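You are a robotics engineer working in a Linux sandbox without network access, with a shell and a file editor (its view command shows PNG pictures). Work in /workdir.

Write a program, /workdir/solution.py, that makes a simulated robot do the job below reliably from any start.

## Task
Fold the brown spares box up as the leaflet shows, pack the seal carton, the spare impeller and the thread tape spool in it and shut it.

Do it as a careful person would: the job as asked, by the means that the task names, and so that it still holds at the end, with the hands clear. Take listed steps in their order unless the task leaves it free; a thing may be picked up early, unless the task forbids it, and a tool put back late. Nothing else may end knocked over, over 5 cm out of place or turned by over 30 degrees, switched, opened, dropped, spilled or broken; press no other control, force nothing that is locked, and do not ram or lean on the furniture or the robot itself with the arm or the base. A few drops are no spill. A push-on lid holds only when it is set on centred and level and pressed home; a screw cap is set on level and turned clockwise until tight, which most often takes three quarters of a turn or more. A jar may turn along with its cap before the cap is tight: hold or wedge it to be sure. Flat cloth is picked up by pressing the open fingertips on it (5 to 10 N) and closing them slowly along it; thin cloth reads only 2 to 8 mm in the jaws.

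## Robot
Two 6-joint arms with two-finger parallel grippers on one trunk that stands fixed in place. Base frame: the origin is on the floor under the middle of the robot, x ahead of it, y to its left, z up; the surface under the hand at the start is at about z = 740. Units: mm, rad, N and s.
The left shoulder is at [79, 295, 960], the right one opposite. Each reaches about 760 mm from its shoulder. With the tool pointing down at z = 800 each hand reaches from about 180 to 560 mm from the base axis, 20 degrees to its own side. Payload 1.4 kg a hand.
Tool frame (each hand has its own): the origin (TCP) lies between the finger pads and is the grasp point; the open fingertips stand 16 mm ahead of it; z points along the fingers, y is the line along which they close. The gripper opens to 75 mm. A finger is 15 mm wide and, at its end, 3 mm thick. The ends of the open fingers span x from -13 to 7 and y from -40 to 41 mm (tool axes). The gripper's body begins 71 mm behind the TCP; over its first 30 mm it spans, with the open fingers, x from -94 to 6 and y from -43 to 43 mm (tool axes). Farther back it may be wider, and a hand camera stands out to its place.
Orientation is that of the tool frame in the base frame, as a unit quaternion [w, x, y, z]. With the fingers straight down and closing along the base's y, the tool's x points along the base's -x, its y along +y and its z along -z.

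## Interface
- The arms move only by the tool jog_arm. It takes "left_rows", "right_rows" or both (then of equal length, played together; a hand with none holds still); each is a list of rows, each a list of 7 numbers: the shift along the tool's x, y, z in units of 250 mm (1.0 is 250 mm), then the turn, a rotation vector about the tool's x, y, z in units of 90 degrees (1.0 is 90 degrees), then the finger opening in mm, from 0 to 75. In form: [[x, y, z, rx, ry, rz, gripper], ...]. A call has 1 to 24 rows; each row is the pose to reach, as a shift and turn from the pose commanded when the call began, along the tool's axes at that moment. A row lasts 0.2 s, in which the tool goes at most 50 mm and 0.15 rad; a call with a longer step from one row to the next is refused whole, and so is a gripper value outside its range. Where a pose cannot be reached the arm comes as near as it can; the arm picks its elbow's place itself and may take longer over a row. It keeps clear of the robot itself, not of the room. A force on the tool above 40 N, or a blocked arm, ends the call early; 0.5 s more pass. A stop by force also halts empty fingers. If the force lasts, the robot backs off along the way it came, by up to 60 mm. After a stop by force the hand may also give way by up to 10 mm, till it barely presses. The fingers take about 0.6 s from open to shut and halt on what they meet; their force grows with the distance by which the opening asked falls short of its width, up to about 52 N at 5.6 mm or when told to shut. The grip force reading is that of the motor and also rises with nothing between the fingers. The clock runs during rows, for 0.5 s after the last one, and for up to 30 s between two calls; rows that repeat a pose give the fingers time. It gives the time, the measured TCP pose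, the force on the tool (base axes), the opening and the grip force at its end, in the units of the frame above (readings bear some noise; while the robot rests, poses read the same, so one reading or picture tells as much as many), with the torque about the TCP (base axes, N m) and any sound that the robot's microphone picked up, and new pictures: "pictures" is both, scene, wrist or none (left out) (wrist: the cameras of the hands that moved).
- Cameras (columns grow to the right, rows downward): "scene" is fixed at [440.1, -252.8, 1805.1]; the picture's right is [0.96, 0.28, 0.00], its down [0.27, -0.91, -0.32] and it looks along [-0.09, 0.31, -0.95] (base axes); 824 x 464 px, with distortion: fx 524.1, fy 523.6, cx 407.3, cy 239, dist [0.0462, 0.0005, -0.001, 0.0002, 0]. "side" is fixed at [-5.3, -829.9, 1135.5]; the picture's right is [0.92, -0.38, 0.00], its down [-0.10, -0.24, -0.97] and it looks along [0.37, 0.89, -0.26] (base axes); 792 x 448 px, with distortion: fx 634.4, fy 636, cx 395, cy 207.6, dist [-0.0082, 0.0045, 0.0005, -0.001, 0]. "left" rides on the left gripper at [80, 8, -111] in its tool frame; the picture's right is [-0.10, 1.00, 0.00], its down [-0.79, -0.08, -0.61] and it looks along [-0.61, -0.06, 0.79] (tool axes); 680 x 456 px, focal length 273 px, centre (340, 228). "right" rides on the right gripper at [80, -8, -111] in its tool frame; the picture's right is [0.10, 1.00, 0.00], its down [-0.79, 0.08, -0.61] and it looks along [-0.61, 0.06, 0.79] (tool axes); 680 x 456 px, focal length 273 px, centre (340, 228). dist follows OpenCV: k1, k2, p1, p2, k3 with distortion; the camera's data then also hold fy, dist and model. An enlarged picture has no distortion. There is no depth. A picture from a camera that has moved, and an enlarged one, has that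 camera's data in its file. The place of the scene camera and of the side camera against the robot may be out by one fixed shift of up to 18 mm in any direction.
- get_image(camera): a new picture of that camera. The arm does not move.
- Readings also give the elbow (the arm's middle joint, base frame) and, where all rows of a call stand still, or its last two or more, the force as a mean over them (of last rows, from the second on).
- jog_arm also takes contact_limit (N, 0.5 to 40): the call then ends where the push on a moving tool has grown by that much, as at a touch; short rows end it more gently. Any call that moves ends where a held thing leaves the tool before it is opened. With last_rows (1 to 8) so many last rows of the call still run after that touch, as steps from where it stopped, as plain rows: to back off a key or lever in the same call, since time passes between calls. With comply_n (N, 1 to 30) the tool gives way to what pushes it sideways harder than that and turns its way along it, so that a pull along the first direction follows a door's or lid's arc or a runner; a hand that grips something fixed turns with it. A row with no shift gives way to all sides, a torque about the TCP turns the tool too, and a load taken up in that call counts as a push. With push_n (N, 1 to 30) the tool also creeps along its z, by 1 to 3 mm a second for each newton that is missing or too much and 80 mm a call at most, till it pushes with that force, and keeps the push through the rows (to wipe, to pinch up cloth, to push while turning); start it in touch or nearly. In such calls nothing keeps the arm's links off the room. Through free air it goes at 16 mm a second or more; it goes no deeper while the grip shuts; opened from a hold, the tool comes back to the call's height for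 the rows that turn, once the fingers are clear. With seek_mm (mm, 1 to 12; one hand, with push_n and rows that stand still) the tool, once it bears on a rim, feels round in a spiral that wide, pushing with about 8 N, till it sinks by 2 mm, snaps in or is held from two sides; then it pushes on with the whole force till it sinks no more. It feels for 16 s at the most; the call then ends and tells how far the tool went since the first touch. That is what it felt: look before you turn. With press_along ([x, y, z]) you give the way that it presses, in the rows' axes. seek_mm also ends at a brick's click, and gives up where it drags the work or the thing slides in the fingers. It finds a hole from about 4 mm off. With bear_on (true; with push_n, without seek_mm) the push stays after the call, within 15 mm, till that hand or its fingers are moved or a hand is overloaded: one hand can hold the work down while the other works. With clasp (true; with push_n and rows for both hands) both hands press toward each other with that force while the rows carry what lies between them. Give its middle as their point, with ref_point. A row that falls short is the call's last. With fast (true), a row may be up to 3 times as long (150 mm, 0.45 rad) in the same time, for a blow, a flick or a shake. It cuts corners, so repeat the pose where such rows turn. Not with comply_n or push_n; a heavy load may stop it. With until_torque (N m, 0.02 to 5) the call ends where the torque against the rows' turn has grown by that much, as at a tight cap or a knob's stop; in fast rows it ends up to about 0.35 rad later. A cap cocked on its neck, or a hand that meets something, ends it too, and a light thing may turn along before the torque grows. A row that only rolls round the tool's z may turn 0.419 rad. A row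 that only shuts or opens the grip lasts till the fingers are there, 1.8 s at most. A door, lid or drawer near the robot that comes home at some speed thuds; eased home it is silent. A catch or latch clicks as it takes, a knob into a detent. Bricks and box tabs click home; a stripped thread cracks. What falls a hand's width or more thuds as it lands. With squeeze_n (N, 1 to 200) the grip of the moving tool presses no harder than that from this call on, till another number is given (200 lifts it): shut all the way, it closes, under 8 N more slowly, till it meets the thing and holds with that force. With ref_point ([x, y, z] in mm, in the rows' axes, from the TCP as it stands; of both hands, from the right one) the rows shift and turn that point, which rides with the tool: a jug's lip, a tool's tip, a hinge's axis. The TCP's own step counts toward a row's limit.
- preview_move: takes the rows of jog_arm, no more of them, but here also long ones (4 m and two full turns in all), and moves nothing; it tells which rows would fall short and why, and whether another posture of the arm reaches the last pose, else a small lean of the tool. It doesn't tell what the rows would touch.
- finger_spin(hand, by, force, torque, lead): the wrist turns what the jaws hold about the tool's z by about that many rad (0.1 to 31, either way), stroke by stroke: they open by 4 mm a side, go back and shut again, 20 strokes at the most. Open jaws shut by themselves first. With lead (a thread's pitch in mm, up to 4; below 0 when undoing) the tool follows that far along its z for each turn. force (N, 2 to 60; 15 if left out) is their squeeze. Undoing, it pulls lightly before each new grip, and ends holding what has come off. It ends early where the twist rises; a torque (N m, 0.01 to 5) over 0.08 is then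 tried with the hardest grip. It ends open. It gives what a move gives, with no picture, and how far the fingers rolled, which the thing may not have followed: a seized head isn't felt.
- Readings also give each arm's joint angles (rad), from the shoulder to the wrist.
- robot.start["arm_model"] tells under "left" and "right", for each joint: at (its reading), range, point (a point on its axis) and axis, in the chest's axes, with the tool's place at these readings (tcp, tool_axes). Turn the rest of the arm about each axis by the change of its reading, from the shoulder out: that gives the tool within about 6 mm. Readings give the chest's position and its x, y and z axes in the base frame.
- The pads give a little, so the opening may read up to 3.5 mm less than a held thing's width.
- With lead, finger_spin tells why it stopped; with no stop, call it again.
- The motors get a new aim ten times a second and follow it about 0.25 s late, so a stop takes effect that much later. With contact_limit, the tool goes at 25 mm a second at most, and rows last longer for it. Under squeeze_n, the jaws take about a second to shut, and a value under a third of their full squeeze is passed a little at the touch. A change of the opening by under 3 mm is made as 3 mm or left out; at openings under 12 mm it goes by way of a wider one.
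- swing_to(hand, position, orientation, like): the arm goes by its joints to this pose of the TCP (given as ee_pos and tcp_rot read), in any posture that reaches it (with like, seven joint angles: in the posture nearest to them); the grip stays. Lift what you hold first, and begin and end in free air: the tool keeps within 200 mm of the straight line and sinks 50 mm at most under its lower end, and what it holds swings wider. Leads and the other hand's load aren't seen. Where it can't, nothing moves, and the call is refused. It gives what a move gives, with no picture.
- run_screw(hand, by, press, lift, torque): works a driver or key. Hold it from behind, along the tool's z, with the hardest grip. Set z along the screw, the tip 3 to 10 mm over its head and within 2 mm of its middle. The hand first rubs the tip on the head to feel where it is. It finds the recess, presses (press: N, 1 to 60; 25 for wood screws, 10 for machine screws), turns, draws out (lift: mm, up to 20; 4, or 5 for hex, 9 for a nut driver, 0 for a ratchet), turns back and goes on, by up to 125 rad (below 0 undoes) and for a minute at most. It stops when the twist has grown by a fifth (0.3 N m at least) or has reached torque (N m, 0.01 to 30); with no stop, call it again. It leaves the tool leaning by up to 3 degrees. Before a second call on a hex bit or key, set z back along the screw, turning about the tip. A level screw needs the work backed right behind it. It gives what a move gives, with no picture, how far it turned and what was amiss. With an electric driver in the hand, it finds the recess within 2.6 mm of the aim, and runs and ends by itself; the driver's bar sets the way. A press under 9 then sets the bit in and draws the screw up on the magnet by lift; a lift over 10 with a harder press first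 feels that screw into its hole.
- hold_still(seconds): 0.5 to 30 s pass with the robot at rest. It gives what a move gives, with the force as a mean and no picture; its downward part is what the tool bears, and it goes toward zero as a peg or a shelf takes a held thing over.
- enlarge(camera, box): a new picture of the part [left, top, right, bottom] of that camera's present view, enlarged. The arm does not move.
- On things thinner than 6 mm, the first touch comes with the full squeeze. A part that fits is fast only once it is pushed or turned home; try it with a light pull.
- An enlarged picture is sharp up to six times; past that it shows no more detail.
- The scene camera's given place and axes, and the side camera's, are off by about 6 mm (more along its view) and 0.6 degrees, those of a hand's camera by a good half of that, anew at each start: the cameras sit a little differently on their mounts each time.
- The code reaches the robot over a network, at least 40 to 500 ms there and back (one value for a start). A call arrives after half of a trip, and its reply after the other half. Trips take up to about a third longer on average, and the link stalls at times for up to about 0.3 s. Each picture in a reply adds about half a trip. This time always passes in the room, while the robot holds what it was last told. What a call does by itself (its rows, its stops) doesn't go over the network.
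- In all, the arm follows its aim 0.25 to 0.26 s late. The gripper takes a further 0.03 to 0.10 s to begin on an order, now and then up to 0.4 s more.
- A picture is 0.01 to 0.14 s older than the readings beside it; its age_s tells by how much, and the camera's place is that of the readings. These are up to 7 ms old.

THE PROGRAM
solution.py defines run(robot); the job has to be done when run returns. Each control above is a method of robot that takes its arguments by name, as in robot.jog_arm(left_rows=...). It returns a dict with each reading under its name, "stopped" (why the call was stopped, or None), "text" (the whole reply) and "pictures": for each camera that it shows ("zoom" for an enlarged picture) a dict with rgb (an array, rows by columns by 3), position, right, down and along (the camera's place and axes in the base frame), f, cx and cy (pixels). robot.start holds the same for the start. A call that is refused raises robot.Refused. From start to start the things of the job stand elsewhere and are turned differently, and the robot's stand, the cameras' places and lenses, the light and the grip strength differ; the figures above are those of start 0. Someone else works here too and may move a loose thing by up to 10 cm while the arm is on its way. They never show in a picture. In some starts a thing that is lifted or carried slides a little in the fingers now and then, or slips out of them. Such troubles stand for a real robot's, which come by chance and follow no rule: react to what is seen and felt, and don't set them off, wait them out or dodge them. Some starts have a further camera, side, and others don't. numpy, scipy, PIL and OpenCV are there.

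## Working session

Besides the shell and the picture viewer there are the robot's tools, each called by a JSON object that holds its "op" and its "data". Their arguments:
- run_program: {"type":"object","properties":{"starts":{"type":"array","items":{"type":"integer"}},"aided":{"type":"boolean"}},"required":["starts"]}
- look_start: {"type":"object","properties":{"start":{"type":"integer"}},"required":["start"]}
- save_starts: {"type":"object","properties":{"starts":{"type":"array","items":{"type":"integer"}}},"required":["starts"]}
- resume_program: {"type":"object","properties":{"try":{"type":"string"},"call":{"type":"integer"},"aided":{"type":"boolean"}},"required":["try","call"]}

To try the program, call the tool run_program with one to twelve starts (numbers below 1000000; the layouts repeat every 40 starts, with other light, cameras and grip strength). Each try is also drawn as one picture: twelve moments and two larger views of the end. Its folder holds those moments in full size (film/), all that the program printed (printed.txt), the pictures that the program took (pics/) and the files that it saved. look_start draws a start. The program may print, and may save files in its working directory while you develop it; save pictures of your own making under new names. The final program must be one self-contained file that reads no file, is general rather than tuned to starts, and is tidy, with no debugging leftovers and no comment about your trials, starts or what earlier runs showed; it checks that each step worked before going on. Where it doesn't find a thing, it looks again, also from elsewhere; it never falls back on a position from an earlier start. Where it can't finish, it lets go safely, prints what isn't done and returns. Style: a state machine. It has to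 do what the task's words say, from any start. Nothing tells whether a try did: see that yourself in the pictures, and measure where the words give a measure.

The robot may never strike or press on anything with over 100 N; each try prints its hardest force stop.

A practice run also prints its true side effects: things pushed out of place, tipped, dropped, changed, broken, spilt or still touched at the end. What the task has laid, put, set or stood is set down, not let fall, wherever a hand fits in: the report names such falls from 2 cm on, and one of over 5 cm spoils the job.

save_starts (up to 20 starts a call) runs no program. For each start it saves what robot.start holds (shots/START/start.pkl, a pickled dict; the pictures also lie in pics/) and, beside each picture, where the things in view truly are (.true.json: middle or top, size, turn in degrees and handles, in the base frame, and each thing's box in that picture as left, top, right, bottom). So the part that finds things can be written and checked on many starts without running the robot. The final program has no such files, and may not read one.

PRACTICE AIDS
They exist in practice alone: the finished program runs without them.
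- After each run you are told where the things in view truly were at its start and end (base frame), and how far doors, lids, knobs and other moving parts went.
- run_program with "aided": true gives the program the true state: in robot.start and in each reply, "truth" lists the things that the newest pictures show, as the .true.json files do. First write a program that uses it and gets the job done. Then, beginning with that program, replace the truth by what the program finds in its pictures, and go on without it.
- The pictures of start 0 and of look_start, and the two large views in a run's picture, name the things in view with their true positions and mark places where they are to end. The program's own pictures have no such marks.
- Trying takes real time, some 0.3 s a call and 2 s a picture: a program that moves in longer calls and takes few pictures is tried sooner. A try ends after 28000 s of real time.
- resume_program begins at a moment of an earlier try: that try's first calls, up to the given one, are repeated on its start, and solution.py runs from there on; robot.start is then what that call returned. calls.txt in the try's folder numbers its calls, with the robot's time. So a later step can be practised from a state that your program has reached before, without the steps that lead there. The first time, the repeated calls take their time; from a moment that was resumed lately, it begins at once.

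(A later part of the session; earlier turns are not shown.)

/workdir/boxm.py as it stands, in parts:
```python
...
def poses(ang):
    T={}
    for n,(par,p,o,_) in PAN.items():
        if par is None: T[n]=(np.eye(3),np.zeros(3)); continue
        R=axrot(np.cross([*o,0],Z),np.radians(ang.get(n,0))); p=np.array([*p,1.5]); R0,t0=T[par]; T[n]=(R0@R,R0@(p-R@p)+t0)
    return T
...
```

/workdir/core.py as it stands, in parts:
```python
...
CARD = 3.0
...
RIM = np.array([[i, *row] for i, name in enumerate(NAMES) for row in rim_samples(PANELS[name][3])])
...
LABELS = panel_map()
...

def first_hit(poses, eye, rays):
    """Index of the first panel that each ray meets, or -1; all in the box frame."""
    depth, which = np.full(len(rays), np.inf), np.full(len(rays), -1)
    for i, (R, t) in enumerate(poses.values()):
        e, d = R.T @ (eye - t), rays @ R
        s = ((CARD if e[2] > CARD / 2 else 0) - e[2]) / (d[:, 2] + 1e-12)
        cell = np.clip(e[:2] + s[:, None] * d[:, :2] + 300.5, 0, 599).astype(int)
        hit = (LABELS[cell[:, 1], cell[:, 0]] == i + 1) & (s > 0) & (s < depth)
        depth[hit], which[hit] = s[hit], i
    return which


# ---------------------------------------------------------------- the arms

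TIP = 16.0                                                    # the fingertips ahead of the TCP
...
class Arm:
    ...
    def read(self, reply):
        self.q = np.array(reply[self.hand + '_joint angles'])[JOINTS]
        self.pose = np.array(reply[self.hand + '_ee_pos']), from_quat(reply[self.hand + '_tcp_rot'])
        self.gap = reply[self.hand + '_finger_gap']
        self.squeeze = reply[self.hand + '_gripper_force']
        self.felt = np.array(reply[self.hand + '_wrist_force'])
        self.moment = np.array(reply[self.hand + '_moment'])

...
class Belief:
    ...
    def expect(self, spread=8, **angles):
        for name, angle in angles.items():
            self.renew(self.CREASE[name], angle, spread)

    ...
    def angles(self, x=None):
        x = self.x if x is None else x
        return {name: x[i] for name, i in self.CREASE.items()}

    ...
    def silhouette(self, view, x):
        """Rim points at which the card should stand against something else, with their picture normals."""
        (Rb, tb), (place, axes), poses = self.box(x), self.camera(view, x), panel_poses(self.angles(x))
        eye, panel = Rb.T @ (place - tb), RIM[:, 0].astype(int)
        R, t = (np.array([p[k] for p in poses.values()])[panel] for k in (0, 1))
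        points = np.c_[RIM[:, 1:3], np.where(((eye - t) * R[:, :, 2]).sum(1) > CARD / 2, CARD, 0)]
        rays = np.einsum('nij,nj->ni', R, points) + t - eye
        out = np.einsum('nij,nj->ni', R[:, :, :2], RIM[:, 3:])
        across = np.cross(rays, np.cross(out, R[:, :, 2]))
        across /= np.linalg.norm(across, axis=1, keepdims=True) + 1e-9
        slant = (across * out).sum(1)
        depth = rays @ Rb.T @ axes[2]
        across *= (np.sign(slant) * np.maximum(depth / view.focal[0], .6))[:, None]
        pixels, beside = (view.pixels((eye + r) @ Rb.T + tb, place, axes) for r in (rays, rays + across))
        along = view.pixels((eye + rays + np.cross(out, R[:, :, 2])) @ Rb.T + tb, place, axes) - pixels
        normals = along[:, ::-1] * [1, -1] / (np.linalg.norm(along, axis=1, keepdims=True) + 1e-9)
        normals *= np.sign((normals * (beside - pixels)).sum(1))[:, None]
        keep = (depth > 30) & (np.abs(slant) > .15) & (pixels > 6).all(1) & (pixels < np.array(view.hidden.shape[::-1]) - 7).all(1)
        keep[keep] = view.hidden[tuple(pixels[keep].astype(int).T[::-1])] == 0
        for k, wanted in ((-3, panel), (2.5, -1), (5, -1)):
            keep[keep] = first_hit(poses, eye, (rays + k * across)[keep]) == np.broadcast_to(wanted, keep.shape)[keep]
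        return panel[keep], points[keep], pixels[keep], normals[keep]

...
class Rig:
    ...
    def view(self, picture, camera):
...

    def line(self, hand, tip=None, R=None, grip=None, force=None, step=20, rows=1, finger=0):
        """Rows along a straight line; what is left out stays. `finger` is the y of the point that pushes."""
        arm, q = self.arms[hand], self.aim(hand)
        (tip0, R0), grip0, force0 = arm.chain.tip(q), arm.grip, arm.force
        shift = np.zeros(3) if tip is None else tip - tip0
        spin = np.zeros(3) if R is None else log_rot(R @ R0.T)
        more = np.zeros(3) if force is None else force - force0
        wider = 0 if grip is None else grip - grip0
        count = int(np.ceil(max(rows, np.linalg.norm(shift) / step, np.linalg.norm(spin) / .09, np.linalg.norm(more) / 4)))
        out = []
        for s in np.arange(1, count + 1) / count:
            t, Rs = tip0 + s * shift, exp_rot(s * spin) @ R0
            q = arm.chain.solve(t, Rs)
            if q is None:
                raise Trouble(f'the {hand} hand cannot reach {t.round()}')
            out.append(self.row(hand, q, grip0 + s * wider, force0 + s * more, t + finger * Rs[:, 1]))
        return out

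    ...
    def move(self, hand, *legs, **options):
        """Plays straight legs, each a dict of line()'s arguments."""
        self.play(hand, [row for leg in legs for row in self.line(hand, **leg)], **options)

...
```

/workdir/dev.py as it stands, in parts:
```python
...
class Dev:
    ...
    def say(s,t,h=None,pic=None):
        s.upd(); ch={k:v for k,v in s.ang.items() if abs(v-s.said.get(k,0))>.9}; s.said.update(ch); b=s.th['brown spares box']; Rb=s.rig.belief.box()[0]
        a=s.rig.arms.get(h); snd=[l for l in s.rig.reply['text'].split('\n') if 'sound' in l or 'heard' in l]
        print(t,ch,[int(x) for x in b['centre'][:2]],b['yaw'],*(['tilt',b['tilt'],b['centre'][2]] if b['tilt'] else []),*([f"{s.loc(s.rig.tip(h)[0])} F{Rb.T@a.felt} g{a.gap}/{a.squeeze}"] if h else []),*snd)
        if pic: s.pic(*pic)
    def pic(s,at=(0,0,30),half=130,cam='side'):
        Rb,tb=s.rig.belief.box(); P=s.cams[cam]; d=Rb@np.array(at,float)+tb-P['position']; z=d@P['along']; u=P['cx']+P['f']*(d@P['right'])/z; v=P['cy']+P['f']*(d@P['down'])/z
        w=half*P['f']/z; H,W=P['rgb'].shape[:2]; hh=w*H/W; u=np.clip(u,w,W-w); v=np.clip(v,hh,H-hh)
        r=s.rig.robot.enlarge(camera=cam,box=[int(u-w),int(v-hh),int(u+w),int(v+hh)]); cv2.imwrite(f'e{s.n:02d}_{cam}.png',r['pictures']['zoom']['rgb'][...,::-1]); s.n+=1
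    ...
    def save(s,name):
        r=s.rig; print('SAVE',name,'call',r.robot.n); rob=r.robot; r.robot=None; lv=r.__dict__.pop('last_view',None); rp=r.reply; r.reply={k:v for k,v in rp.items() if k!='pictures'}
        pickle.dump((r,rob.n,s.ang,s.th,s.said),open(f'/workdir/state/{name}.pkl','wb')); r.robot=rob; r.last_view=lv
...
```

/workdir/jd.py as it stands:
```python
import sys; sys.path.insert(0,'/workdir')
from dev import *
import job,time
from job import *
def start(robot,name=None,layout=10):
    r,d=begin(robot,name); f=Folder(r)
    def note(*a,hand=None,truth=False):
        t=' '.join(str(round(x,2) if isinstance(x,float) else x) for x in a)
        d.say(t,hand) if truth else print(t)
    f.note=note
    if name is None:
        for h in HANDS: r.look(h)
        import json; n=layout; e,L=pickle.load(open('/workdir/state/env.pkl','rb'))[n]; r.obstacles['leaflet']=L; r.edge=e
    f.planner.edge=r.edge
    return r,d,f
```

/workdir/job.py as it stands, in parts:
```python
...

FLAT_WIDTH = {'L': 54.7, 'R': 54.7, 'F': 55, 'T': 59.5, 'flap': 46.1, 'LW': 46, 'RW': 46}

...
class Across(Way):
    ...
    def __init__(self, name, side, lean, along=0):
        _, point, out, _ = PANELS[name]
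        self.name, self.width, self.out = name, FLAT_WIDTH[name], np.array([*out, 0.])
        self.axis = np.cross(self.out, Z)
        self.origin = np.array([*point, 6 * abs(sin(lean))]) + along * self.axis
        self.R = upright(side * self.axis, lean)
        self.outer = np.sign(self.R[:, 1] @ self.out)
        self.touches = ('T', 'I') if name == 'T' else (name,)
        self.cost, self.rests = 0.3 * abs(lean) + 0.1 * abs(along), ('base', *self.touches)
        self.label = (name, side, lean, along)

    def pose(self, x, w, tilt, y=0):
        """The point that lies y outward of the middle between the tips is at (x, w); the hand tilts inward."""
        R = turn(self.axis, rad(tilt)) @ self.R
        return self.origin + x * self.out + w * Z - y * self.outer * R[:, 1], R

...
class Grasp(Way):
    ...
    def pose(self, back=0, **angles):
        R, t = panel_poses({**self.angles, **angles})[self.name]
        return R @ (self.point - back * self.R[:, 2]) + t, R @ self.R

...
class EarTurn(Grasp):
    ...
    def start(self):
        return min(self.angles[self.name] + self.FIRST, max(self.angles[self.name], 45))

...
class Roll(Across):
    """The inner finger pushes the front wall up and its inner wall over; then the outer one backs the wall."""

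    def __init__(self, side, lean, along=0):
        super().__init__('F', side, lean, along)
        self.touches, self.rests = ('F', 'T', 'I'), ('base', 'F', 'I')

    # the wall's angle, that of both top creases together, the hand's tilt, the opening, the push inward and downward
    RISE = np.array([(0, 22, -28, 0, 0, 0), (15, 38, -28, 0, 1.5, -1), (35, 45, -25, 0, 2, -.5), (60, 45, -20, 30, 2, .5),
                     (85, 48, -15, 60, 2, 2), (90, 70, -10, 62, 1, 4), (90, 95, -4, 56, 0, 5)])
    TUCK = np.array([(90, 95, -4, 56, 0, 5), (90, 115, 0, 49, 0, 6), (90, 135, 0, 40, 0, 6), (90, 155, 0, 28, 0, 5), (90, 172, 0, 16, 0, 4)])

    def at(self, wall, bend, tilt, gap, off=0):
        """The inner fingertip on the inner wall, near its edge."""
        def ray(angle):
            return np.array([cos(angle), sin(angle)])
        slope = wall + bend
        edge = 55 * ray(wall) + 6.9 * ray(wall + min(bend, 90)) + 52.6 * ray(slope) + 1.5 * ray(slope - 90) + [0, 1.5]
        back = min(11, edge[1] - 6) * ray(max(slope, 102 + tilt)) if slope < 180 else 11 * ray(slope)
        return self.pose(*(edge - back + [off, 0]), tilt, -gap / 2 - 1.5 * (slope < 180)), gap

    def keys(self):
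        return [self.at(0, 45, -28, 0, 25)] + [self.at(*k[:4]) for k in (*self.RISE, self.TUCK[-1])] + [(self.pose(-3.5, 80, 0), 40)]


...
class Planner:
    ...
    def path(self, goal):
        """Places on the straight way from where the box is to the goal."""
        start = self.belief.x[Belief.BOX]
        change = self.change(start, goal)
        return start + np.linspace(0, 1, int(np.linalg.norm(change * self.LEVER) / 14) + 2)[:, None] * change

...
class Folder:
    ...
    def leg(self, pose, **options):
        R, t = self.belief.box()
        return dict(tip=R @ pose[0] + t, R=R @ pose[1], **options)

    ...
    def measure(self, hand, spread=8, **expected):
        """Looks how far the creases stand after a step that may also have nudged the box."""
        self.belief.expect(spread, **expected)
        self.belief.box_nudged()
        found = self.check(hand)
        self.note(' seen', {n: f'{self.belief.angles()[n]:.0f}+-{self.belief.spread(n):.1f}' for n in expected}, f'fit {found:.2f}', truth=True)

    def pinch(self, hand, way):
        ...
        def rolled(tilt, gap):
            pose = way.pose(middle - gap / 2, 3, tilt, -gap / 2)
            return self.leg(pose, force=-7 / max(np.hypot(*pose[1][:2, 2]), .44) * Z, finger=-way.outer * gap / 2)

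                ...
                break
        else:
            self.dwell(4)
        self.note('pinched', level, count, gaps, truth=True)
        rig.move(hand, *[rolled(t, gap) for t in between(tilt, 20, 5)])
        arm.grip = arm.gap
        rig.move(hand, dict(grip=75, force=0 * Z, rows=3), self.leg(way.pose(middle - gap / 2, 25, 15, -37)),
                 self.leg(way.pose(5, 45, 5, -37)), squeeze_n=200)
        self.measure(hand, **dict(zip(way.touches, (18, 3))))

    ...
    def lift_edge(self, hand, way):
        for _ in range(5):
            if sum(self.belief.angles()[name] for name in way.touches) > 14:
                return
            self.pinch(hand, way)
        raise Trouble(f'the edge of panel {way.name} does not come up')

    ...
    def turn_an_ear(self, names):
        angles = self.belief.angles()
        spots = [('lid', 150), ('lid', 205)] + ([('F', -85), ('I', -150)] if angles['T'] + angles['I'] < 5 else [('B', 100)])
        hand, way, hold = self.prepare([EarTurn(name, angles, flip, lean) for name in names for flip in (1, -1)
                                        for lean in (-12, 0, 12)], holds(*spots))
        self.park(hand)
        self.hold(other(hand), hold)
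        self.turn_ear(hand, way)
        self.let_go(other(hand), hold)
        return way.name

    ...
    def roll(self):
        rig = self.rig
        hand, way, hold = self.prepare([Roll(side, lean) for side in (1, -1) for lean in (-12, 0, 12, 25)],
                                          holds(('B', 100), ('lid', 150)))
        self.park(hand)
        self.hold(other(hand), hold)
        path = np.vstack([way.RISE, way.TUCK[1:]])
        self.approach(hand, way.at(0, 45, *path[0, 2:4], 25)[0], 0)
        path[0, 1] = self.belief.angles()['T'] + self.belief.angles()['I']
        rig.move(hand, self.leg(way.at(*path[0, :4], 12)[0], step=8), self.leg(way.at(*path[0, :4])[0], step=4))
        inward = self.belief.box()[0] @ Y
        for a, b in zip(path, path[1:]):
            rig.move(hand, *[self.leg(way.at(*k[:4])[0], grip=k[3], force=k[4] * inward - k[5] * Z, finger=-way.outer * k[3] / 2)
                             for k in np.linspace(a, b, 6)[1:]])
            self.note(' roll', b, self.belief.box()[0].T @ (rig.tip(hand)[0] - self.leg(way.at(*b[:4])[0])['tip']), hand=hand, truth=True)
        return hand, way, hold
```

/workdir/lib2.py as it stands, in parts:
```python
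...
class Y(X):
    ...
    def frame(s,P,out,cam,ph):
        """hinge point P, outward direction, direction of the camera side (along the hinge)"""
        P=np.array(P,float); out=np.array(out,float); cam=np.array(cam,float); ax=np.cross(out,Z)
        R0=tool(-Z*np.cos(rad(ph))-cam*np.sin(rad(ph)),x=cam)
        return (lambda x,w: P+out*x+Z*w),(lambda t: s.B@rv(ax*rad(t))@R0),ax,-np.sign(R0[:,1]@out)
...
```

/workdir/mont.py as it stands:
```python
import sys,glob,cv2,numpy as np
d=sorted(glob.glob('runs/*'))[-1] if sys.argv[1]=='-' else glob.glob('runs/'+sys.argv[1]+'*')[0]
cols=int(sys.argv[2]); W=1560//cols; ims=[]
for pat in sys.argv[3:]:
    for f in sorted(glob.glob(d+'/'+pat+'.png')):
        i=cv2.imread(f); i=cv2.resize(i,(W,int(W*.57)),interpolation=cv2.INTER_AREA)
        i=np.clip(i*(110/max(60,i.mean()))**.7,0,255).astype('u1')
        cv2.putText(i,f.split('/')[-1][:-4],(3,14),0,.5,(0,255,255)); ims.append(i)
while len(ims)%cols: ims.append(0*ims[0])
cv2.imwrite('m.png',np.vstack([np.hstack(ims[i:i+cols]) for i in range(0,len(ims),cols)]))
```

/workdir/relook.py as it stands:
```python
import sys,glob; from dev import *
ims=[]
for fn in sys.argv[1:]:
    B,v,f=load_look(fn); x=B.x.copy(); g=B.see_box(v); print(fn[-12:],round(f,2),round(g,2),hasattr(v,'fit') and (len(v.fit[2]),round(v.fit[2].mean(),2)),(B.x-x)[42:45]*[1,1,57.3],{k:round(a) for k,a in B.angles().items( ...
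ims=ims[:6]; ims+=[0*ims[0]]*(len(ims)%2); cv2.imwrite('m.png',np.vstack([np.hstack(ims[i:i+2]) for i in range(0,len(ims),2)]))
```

{"op": "resume_program", "data": {"try": "050_start10", "call": 345, "aided": true}}

```text
start 10: the program ran to its end; ended at 787 s after 46 calls; force stops 0; side effects: sp box roll is still touched; picture: runs/051_start10/film.png
truly, at the start (base frame, mm): brown spares box middle [392.0, -16.0, 741.0], turned 45.0 degrees; seal carton middle [253.0, -260.0, 752.0], turned 23.0 degrees; brown spares box inside top [391.0, -15.0, 743.0], turned 45.0 degrees; spare impeller middle [469.0, -253.0, 751.0], turned -74.0 degrees; thread tape spool middle [620.0, -203.0, 749.0], turned -129.0 degrees; brown spares box left back ear middle [246.0, -31.0, 741.0], turned to 0.0 degrees (shut 90.0, open 0.0); brown spares box back wall middle [326.0, 50.0, 741.0], turned to -0.0 degrees (shut 90.0, open 0.0); brown spares box left front ear middle [377.0, -162.0, 741.0], turned to -0.0 degrees (shut 90.0, open 0.0); brown spares box left lid wing middle [188.0, 43.0, 741.0], turned to 0.0 degrees (shut 90.0, open 0.0); brown spares box lid middle [263.0, 113.0, 741.0], turned to -0.0 degrees (shut 90.0, open 0.0); brown spares box left side middle [311.0, -97.0, 741.0], turned to -0.0 degrees (shut 90.0, open 0.0); brown spares box lid flap middle [203.0, 173.0, 741.0], turned to 0.0 degrees (shut 90.0, open 0.0); brown spares box right back ear middle [407.0, 130.0, 741.0], turned to 0.0 degrees (shut 90.0, open 0.0); brown spares box right lid wing middle [333.0, 188.0, 741.0], turned to 0.0 degrees (shut 90.0, open 0.0); brown spares box front wall middle [459.0, -83.0, 741.0], turned to -0.0 degrees (shut 90.0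, open 0.0); brown spares box wall top middle [481.0, -105.0, 741.0], turned to -0.0 degrees (shut 90.0, open 0.0)
truly, at the end (base frame, mm): brown spares box middle [348.0, 36.0, 742.0], turned 4.0 degrees; seal carton middle [253.0, -260.0, 752.0], turned 23.0 degrees; brown spares box inside top [348.0, 38.0, 743.0], turned 4.0 degrees; spare impeller middle [469.0, -253.0, 751.0], turned -74.0 degrees; thread tape spool middle [620.0, -203.0, 749.0], turned -129.0 degrees; brown spares box inner wall middle [353.0, -34.0, 803.0], turned to 74.1 degrees (shut 90.0, open 0.0); brown spares box front wall middle [354.0, -45.0, 765.0], turned to 57.5 degrees (shut 90.0, open 0.0); brown spares box wall top middle [355.0, -60.0, 792.0], turned to 31.4 degrees (shut 90.0, open 0.0); brown spares box lid middle [335.0, 219.0, 742.0], turned to -0.0 degrees (shut 90.0, open 0.0); brown spares box left front ear middle [294.0, -32.0, 770.0], turned to 88.2 degrees (shut 90.0, open 0.0); brown spares box right front ear middle [411.0, -24.0, 770.0], turned to 87.9 degrees (shut 90.0, open 0.0); brown spares box back wall middle [341.0, 130.0, 742.0], turned to 0.1 degrees (shut 90.0, open 0.0); brown spares box right lid wing middle [437.0, 229.0, 742.0], turned to 1.3 degrees (shut 90.0, open 0.0); brown spares box right back ear middle [401.0, 105.0, 770.0], turned to 86.9 degrees (shut 90.0, open 0.0); brown spares box left side middle [260.0, 30.0, 769.0], turned to 87.6 degrees (shut 90.0, open 0.0); brown spares box right side middle [435.0, 42.0, 769.0], turned to 87.8 degrees (shut 90.0, open 0.0)
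truly, parts that move: brown spares box left back ear turns from 90 (shut) to 0 (open) degrees: 0 at the start, 0 to 87.8 on the way, 87.1 at the end; brown spares box back wall turns from 90 (shut) to 0 (open) degrees: -0 at the start, -1.8 to 4.5 on the way, 0.1 at the end; brown spares box left front ear turns from 90 (shut) to 0 (open) degrees: -0 at the start, -9.6 to 147.8 on the way, 88.2 at the end; brown spares box left lid wing turns from 90 (shut) to 0 (open) degrees: 0 at the start, 0 to 0.2 on the way, 0.2 at the end; brown spares box lid turns from 90 (shut) to 0 (open) degrees: -0 at the start, -0.2 to 4.1 on the way, -0 at the end; brown spares box left side turns from 90 (shut) to 0 (open) degrees: -0 at the start, -0 to 88.5 on the way, 87.6 at the end; brown spares box lid flap turns from 90 (shut) to 0 (open) degrees: 0 at the start, 0 to 0.1 on the way, 0.1 at the end; brown spares box right back ear turns from 90 (shut) to 0 (open) degrees: 0 at the start, 0 to 87.8 on the way, 86.9 at the end
[-1.  0.  0.] [-1.  0.  0.] [ -8.5 -63.1   5.2]
lean 10 {'lid': 1.7, 'T': 53.8} [379, 34] 5.0 tilt 2 746.0 [-20.5 -64.3  10.9] F[-2.9 -0.6  0.2] g13.2/2.6
lean -5 {'B': 1.4, 'lid': 2.8} [368, 34] 2.0 tilt 4 749.0 [-36.7 -63.5  17.4] F[-1.7 -1.5 -0.3] g13.6/3.7
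lean -15 {'lid': 4.1, 'T': 55.3} [360, 34] 1.0 tilt 5 752.0 [-47.3 -62.3  22.7] F[-1.9 -0.3 -1.8] g12.8/5.9
lean -25 {'B': 4.5, 'lid': 0.8, 'RW': 6.0} [364, 33] 1.0 tilt 8 758.0 [-43.2 -63.   29.6] F[-2.8 -1.7  1.5] g12.8/5.3
w 24 F 0 {} [364, 33] 1.0 tilt 8 756.0 [-43.3 -63.   27.9] F[-0.4 -1.   2.2] g12.4/3.2
[]
w 20 F 0 {'B': 2.8, 'lid': -0.2, 'I': 120.6} [364, 33] 1.0 tilt 7 754.0 [-43.7 -63.5  25.1] F[-0.6 -1.3  2.3] g12.4/2.2
[]
w 16 F 0 {'B': 0.6, 'T': 56.3} [364, 33] 2.0 tilt 6 751.0 [-44.7 -64.1  21. ] F[-1.1 -2.2  1.7] g12.0/1.0
[]
w 12 F 3 {} [364, 33] 2.0 tilt 6 750.0 [-44.2 -63.7  20.2] F[ 1.2 -0.3  8.6] g12.0/1.5
[]
w 11 F 8 {} [364, 33] 2.0 tilt 6 750.0 [-42.5 -62.9  19.5] F[-0.6 -1.7 14.9] g12.0/1.7
[]
w 11 F 14 {} [364, 33] 2.0 tilt 6 750.0 [-41.4 -63.1  19.9] F[-3.3 -3.5 20.1] g12.2/1.7
[]
w 11 F 20 {'RW': 5.0} [364, 33] 2.0 tilt 6 750.0 [-39.9 -63.1  20. ] F[-5.9 -3.3 25.8] g12.0/1.9
[]
w 11 F 26 {'RB': 87.0} [368, 33] 3.0 tilt 6 750.0 [-32.3 -63.5  17.3] F[-7.4 -2.8 30.8] g12.0/1.8
[]
open {'LF': 88.2, 'RW': 1.3, 'F': 57.5, 'T': 31.4, 'RF': 87.9, 'I': 74.1} [348, 36] 4.0 [-58.  -65.7  31.6] F[ 0.9  0.6 -0.7] g60.2/0.1
```

```bash
cd /workdir && python mont.py 051 2 'e0*'
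```

```text
(no output)
```

View /workdir/m.png

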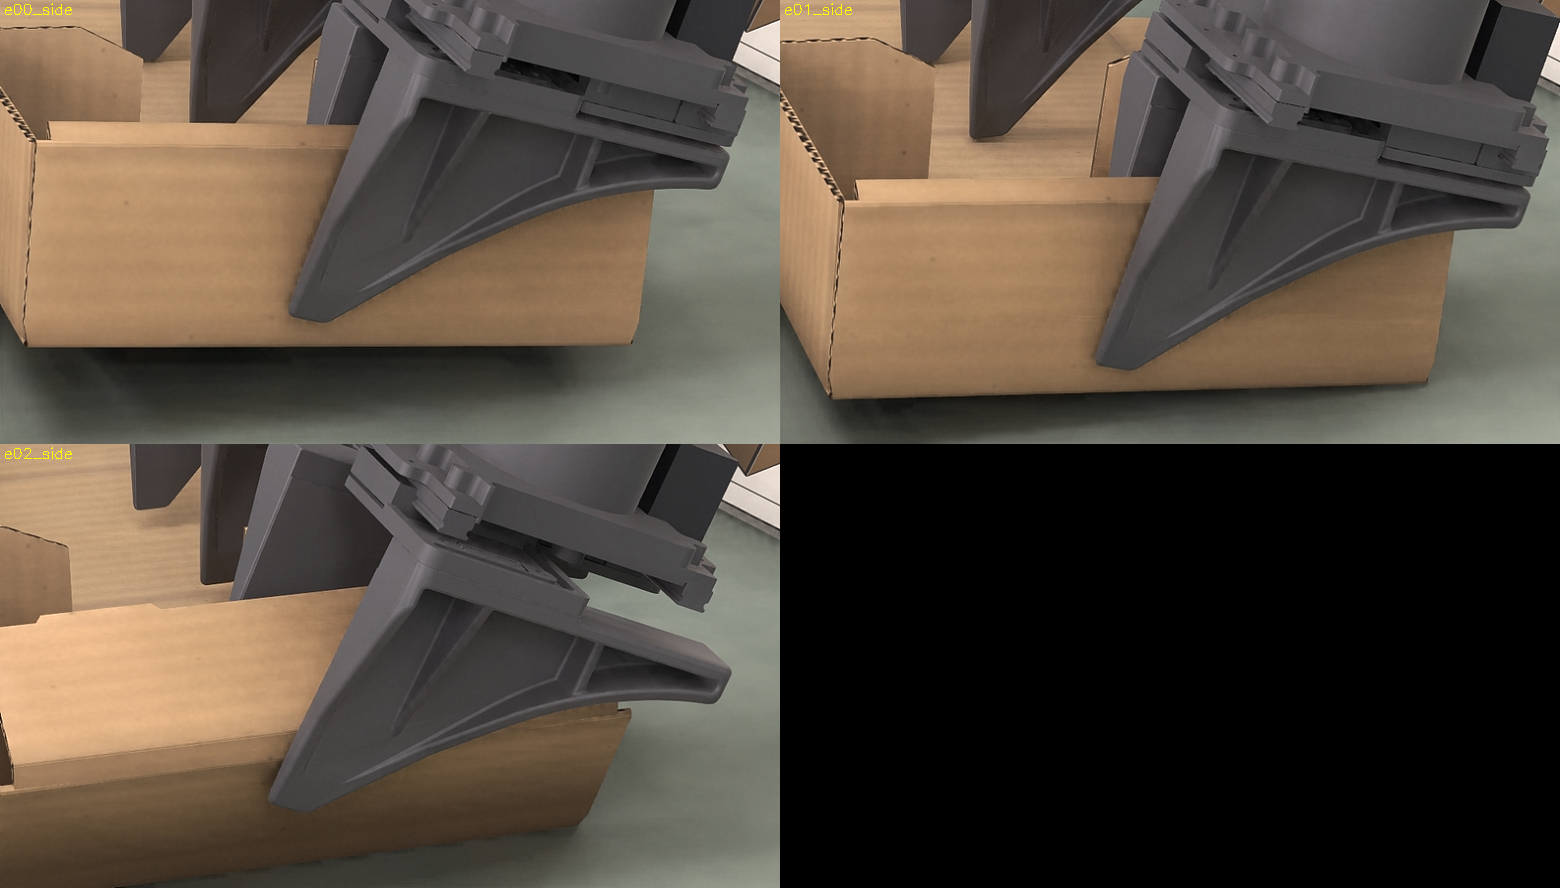

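```bash
cd /workdir && python - <<'E'
s=open('core.py').read()
s=s.replace("step=20, rows=1, finger=0):","step=20, rows=1, point=(0, 0, 0)):")
s=s.replace("`finger` is the y of the point that pushes.","`point` is the one that pushes, from the tips in the tool's axes.")
s=s.replace("t + finger * Rs[:, 1]","t + Rs @ point")
open('core.py','w').write(s)
s=open('job.py').read()
s=s.replace("finger=-way.outer * gap / 2","point=-way.outer * gap / 2 * Y").replace("finger=-way.outer * k[3] / 2","point=-way.outer * k[3] / 2 * Y")
s=s.replace('''    def __init__(self, side, lean, along=0):
        super().__init__('F', side, lean, along)
''','''    PALM = np.array([-94, 0, -87])      # its end, from the fingertips

    def __init__(self, side):
        super().__init__('F', side, -22, 55 * side)
''')
s=s.replace("[Roll(side, lean) for side in (1, -1) for lean in (-12, 0, 12, 25)]","[Roll(side) for side in (1, -1)]")
s=s.replace("6.9 * ray(wall + min(bend, 90))","6.9 * ray(wall + bend / 5)")
s=s.replace("(90, 115, 0, 49, 0, 6), (90, 135, 0, 40, 0, 6), (90, 155, 0, 28, 0, 5), (90, 172, 0, 16, 0, 4)])","(90, 115, 0, 49, 0, 4), (90, 135, 0, 40, 0, 3), (90, 155, 0, 28, 0, 1), (90, 175, 0, 14, 0, 0)])")
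s=s.replace("'T': 59.5, 'flap'","'I': 52.6, 'flap'")
s=s.replace("self.touches = ('T', 'I') if name == 'T' else (name,)\n        self.cost, self.rests = 0.3 * abs(lean) + 0.1 * abs(along), ('base', *self.touches)","self.cost, self.touches, self.rests = 0.3 * abs(lean), (name,), ('base', name)")
s=s.replace("        self.measure(hand, **dict(zip(way.touches, (18, 3))))","        self.measure(hand, **{way.name: 18})")
s=s.replace("            if sum(self.belief.angles()[name] for name in way.touches) > 14:","            if self.belief.angles()[way.name] > 14:")
s=s.replace("if angles['T'] + angles['I'] < 5 else","if angles['I'] < 5 else")
open('job.py','w').write(s)
E
cat > solution.py <<'E'
import sys; sys.path.insert(0,'/workdir')
from jd import *
def run(robot):
    r,d,f=start(robot,'ears'); B=r.belief; a=B.angles(); B.expect(1,T=0,I=a['T']+a['I'])
    H,way,hold=f.roll(); d.pic((0,-50,40),110); d.save('roll1')
    for w,F in((14,0),(11,3),(10,8),(10,14),(10,20),(10,26)):
        r.move(H,f.leg(way.pose(-3.5,w,0),force=-F*Z,grip=12,point=way.PALM),dict(rows=2,point=way.PALM)); d.say(f'w {w} F {F}',H); print([l for l in r.reply['text'].split('\n') if not l.startswith(('left','right','chest','time'))])
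    d.pic((0,-50,40),110)
    r.move(H,dict(force=0*Z,point=way.PALM),dict(grip=60,rows=4)); d.say('open',H); d.pic((0,-50,40),110)
E
python dry.py 10 v 2>&1 | tail -3 | cut -c1-400
```

```text
calls 33 ["slide left ('L', 1, 0) [360. 200.] 345.01", "plan right ('F', -1, -22, -55) ('lid', 150, 180, 0)", '[]', '[]', '[]', '[]', '[]', '[]', '']
```

{"op": "resume_program", "data": {"try": "050_start10", "call": 300, "aided": true}}

```text
start 10: the program crashed; ended at 738 s after 11 calls; force stops 0; side effects: none; picture: runs/052_start10/film.png
truly, at the start (base frame, mm): brown spares box middle [392.0, -16.0, 741.0], turned 45.0 degrees; seal carton middle [253.0, -260.0, 752.0], turned 23.0 degrees; brown spares box inside top [391.0, -15.0, 743.0], turned 45.0 degrees; spare impeller middle [469.0, -253.0, 751.0], turned -74.0 degrees; thread tape spool middle [620.0, -203.0, 749.0], turned -129.0 degrees; brown spares box left back ear middle [246.0, -31.0, 741.0], turned to 0.0 degrees (shut 90.0, open 0.0); brown spares box back wall middle [326.0, 50.0, 741.0], turned to -0.0 degrees (shut 90.0, open 0.0); brown spares box left front ear middle [377.0, -162.0, 741.0], turned to -0.0 degrees (shut 90.0, open 0.0); brown spares box left lid wing middle [188.0, 43.0, 741.0], turned to 0.0 degrees (shut 90.0, open 0.0); brown spares box lid middle [263.0, 113.0, 741.0], turned to -0.0 degrees (shut 90.0, open 0.0); brown spares box left side middle [311.0, -97.0, 741.0], turned to -0.0 degrees (shut 90.0, open 0.0); brown spares box lid flap middle [203.0, 173.0, 741.0], turned to 0.0 degrees (shut 90.0, open 0.0); brown spares box right back ear middle [407.0, 130.0, 741.0], turned to 0.0 degrees (shut 90.0, open 0.0); brown spares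 box right lid wing middle [333.0, 188.0, 741.0], turned to 0.0 degrees (shut 90.0, open 0.0); brown spares box front wall middle [459.0, -83.0, 741.0], turned to -0.0 degrees (shut 90.0, open 0.0); brown spares box wall top middle [481.0, -105.0, 741.0], turned to -0.0 degrees (shut 90.0, open 0.0)
truly, at the end (base frame, mm): brown spares box middle [364.0, 193.0, 742.0], turned -15.0 degrees; seal carton middle [253.0, -260.0, 752.0], turned 23.0 degrees; brown spares box inside top [364.0, 195.0, 743.0], turned -15.0 degrees; spare impeller middle [469.0, -253.0, 751.0], turned -74.0 degrees; thread tape spool middle [620.0, -203.0, 749.0], turned -129.0 degrees; brown spares box left side middle [278.0, 215.0, 769.0], turned to 86.2 degrees (shut 90.0, open 0.0); brown spares box left back ear middle [323.0, 270.0, 771.0], turned to 87.2 degrees (shut 90.0, open 0.0); brown spares box left front ear middle [290.0, 146.0, 771.0], turned to 88.1 degrees (shut 90.0, open 0.0); brown spares box back wall middle [387.0, 284.0, 742.0], turned to -0.0 degrees (shut 90.0, open 0.0); brown spares box front wall middle [340.0, 102.0, 742.0], turned to 0.3 degrees (shut 90.0, open 0.0); brown spares box right back ear middle [436.0, 241.0, 770.0], turned to 87.2 degrees (shut 90.0, open 0.0); brown spares box right front ear middle [404.0, 116.0, 770.0], turned to 87.8 degrees (shut 90.0, open 0.0); brown spares box wall top middle [332.0, 72.0, 742.0], turned to 0.0 degrees (shut 90.0, open 0.0); brown spares box right side middle [449.0, 171.0, 769.0], turned to 87.1 degrees (shut 90.0, open 0.0); brown spares box inner wall middle [325.0, 43.0, 749.0], turned to 14.5 degrees (shut 90.0, open 0.0); brown spares box left lid wing middle [311.0, 399.0, 742.0], turned to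 0.1 degrees (shut 90.0, open 0.0)
truly, parts that move: brown spares box left back ear turns from 90 (shut) to 0 (open) degrees: 0 at the start, 0 to 87.8 on the way, 87.2 at the end; brown spares box back wall turns from 90 (shut) to 0 (open) degrees: -0 at the start, -1.8 to 0.3 on the way, -0 at the end; brown spares box left front ear turns from 90 (shut) to 0 (open) degrees: -0 at the start, -9.6 to 147.8 on the way, 88.1 at the end; brown spares box left lid wing turns from 90 (shut) to 0 (open) degrees: 0 at the start, 0 to 0.1 on the way, 0.1 at the end; brown spares box lid turns from 90 (shut) to 0 (open) degrees: -0 at the start, -0 to 1.5 on the way, 0.4 at the end; brown spares box left side turns from 90 (shut) to 0 (open) degrees: -0 at the start, -0 to 87.6 on the way, 86.2 at the end; brown spares box lid flap turns from 90 (shut) to 0 (open) degrees: 0 at the start, 0 to 0.1 on the way, 0.1 at the end; brown spares box right back ear turns from 90 (shut) to 0 (open) degrees: 0 at the start, 0 to 87.8 on the way, 87.2 at the end
slide left ('L', 1, 0) [360. 200.] 345.01
Traceback (most recent call last):
  File "solution.py", line 5, in run
    H,way,hold=f.roll(); d.pic((0,-50,40),110); d.save('roll1')
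               ~~~~~~^^
  File "/workdir/job.py", line 598, in roll
    hand, way, hold = self.prepare([Roll(side) for side in (1, -1)],
                      ~~~~~~~~~~~~^^^^^^^^^^^^^^^^^^^^^^^^^^^^^^^^^^
  File "/workdir/job.py", line 441, in prepare
    self.slide(*planner.carrier(route))
    ~~~~~~~~~~^^^^^^^^^^^^^^^^^^^^^^^^^
  File "/workdir/job.py", line 468, in slide
    self.measure(hand)
    ~~~~~~~~~~~~^^^^^^
  File "/workdir/job.py", line 482, in measure
    found = self.check(hand)
  File "/workdir/job.py", line 411, in check
    raise Trouble('the box does not look as expected')
core.Trouble: the box does not look as expected
```

```bash
cd /workdir && python relook.py runs/052_start10/look*.pkl
```

```text
/look000.pkl 0.72 0.72 (106, np.float64(0.72)) [-0.5 -1.2  0. ] {'R': 87, 'L': 87, 'RB': 86, 'RF': 87, 'LB': 89, 'LF': 88, 'I': 15}
look001X.pkl 0 0 (94, np.float64(0.64)) [0. 0. 0.] {'R': 87, 'L': 87, 'RB': 86, 'RF': 87, 'LB': 89, 'LF': 88, 'I': 15}
```

View /workdir/m.png

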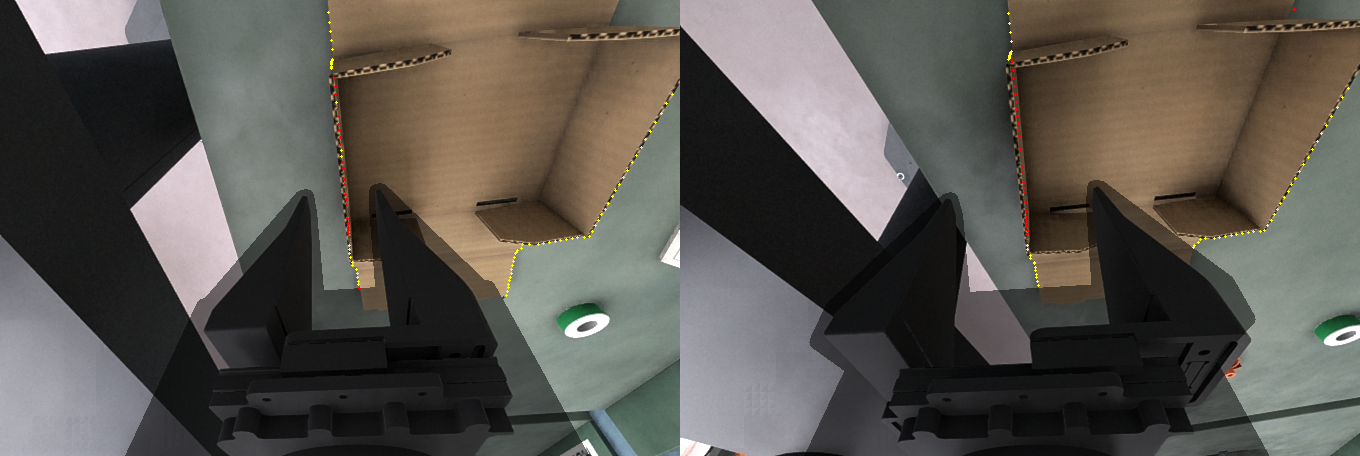

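```bash
cd /workdir && python relook.py runs/050_start10/look*.pkl runs/048_start10/look*.pkl | awk '{print $1,$3,$4}' | tr '\n' ' '; python - <<'E'
s=open('core.py').read()
old=s[s.index("def first_hit("):s.index("# ---------------------------------------------------------------- the arms")]
new='''def first_hit(poses, eye, rays):
    """Index of the first panel that each ray meets, or -1; all in the box frame."""
    depth, which = np.full(len(rays), np.inf), np.full(len(rays), -1)
    for i, (R, t) in enumerate(poses.values()):
        e, d = R.T @ (eye - t), rays @ R
        ends = np.clip((np.array([[0], [CARD]]) - e[2]) / (d[:, 2] + 1e-12), 0, 2)
        s = np.linspace(*ends, 7)
        cell = np.clip(e[:2] + s[..., None] * d[:, :2] + 300.5, 0, 599).astype(int)
        s = np.where((LABELS[cell[..., 1], cell[..., 0]] == i + 1) & (ends[0] != ends[1]), s, np.inf).min(0)
        which[s < depth], depth = i, np.minimum(s, depth)
    return which


'''
s=s.replace(old,new)
old=s[s.index("        points = np.c_[RIM[:, 1:3], np.where(((eye - t)"):s.index("        pixels, beside = (view.pixels")]
new='''        out, up = np.einsum('nij,nj->ni', R[:, :, :2], RIM[:, 3:]), R[:, :, 2]
        rays = np.einsum('nij,nj->ni', R[:, :, :2], RIM[:, 1:3]) + t + up * CARD / 2 - eye
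        face = np.where((rays * out).sum(1) * (rays * up).sum(1) < 0, 1, -1)[:, None]
        points, rays = np.c_[RIM[:, 1:3], (1 + face) * CARD / 2], rays + face * up * CARD / 2
        across, depth = np.cross(rays, np.cross(out, up)), rays @ Rb.T @ axes[2]
        across *= (np.sign((across * (out + face * up)).sum(1)) * np.maximum(depth / view.focal[0], .6)
                   / (np.linalg.norm(across, axis=1) + 1e-9))[:, None]
'''
s=s.replace(old,new)
s=s.replace("np.cross(out, R[:, :, 2])) @ Rb.T + tb, place, axes) - pixels","np.cross(out, up)) @ Rb.T + tb, place, axes) - pixels")
s=s.replace("keep = (depth > 30) & (np.abs(slant) > .15) & (pixels > 6)","keep = (depth > 30) & (np.linalg.norm(along, axis=1) * depth > .3 * view.focal[0]) & (pixels > 6)")
s=s.replace("for k, wanted in ((-3, panel), (2.5, -1), (5, -1)):","for k, wanted in ((-2, panel), (2.5, -1), (5, -1)):")
open('core.py','w').write(s)
E
echo; echo; time python relook.py runs/052_start10/look*.pkl runs/050_start10/look00[0-3].pkl runs/050_start10/look*.pkl runs/048_start10/look*.pkl | awk '{print $1,$3,$4}' | tr '\n' ' '
```

```text
/look000.pkl 0.96 (90, /look001.pkl 0.99 (78, /look002.pkl 0.96 (94, /look003.pkl 0.99 (78, /look004.pkl 0.95 (95, /look005.pkl 0.98 (82, /look006.pkl 0.95 (95, /look007.pkl 0.99 (76, /look008.pkl 0.97 (114, /look009.pkl 0.97 (95, /look010.pkl 1.0 (110, /look011.pkl 0.9 (129, /look012.pkl 0.73 (115, /look013.pkl 1.0 (62, /look014.pkl 0.98 (147, /look015.pkl 0.88 (104, /look016.pkl 0.99 (105, /look017.pkl 1.0 (86, /look000.pkl 0.92 (108, /look001.pkl 0.95 (85, /look002.pkl 0.99 (110, /look003.pkl 1.0 (134, /look004.pkl 1.0 (115, /look005.pkl 0.95 (83, /look006.pkl 0.94 (65, /look007.pkl 0.88 (114, /look008.pkl 0.88 (78, /look009.pkl 0.98 (160, /look010.pkl 0.96 (80, /look011.pkl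 0.98 (52, /look012.pkl 0.98 (85, /look013.pkl 0.98 (53, /look014.pkl 0.97 (77, /look015.pkl 0.97 (88, /look016.pkl 1.0 (98, /look017.pkl 0.96 (115, look018X.pkl 0.85 (85, 

/look000.pkl 1.0 (95, look001X.pkl 0.98 (85, /look000.pkl 0.98 (84, /look001.pkl 1.0 (77, /look002.pkl 0.98 (91, /look003.pkl 1.0 (77, /look000.pkl 0.98 (84, /look001.pkl 1.0 (77, /look002.pkl 0.98 (91, /look003.pkl 1.0 (77, /look004.pkl 0.98 (93, /look005.pkl 0.99 (80, /look006.pkl 0.99 (92, /look007.pkl 1.0 (73, /look008.pkl 0.99 (108, /look009.pkl 1.0 (124, /look010.pkl 1.0 (108, /look011.pkl 1.0 (108, /look012.pkl 0.98 (108, /look013.pkl 1.0 (64, /look014.pkl 0.94 (150, /look015.pkl 1.0 (101, /look016.pkl 0.99 (104, /look017.pkl 0.97 (90, /look000.pkl 0.98 (121, /look001.pkl 0.98 (111, /look002.pkl 0.98 (109, /look003.pkl 1.0 (135, /look004.pkl 1.0 (114, /look005.pkl 0.99 (116, /look006.pkl 0.98 (88, /look007.pkl 0.92 (115, /look008.pkl 0.99 (91, /look009.pkl 0.98 (153, /look010.pkl 0.99 (76, /look011.pkl 1.0 (49, /look012.pkl 0.99 (82, /look013.pkl 0.98 (48, /look014.pkl 0.99 (72, /look015.pkl 0.99 (118, /look016.pkl 1.0 (98, /look017.pkl 1.0 (94, look018X.pkl 0.99 (78, 
real	0m5.684s
user	0m6.048s
sys	0m0.138s
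```

View /workdir/m.png

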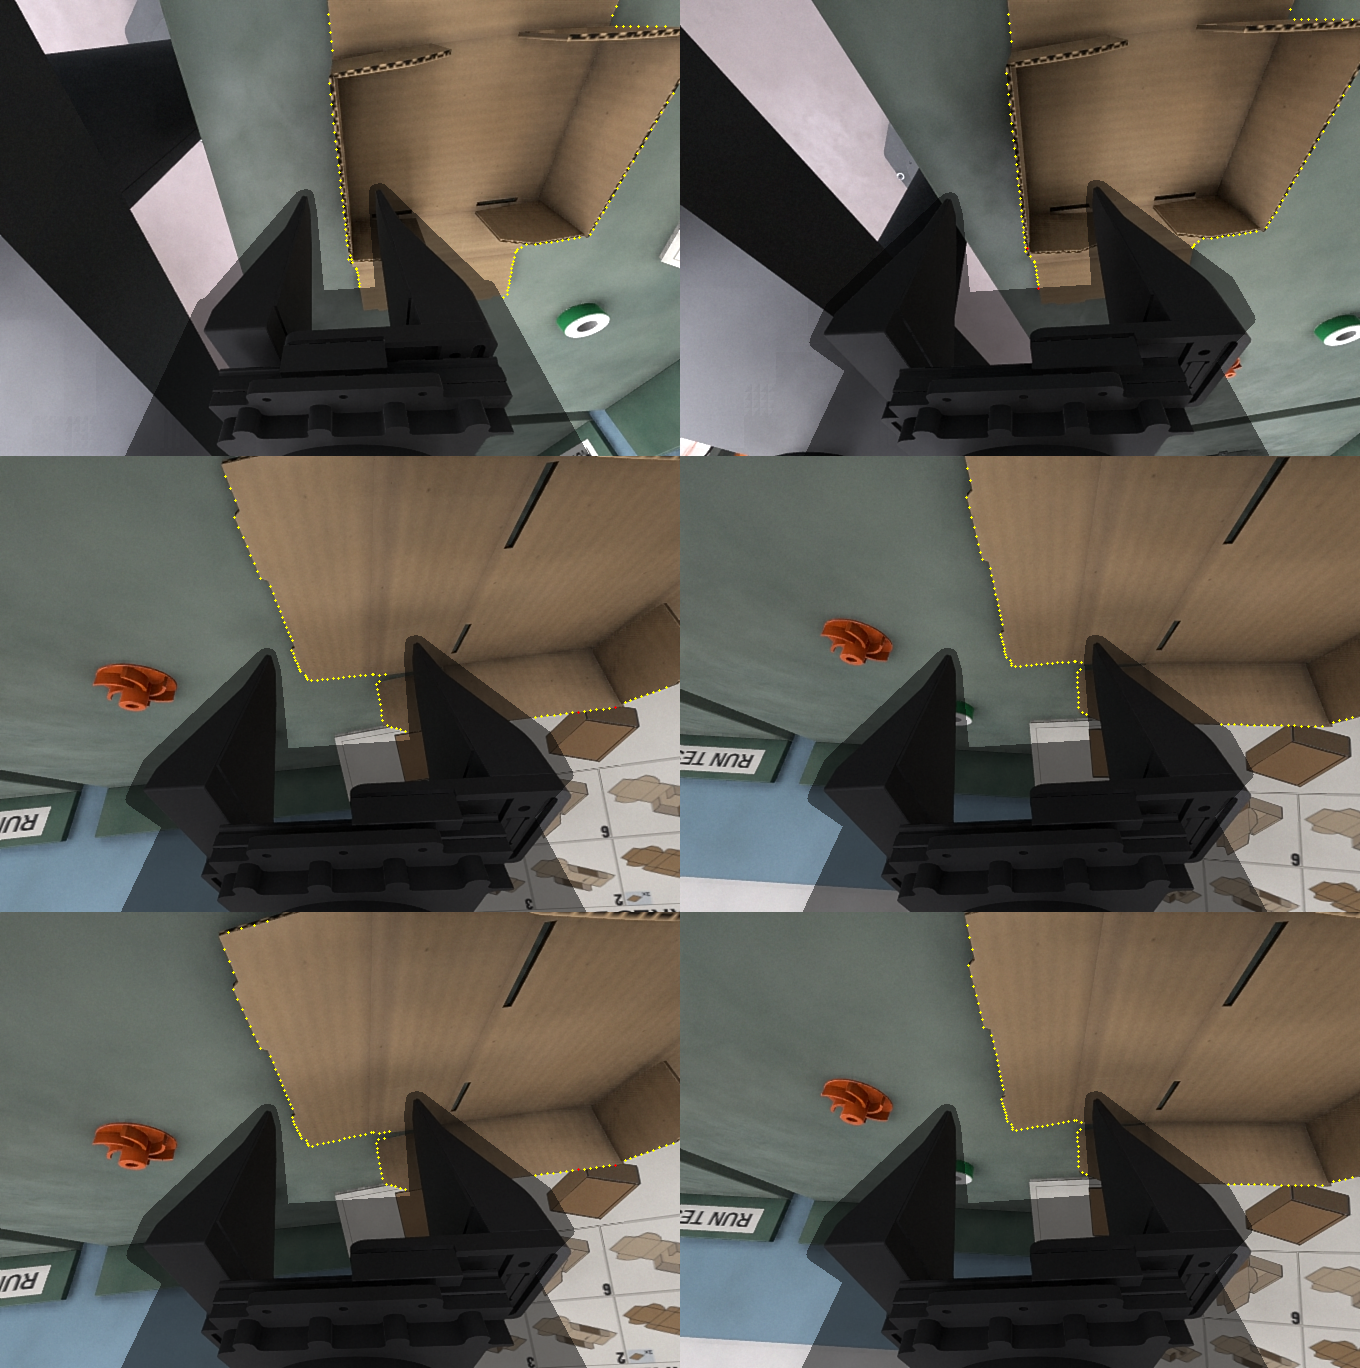

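```bash
cd /workdir && sed -i 's/(d\[:, 2\] + 1e-12), 0, 2)/(d[:, 2] + 1e-12), 0, 6)/' core.py && python relook.py runs/052_start10/look*.pkl | cut -c1-50
```

```text
/look000.pkl 0.72 1.0 (95, np.float64(1.0)) [ 0.4 
look001X.pkl 0 0.98 (85, np.float64(0.98)) [-2.  -
```

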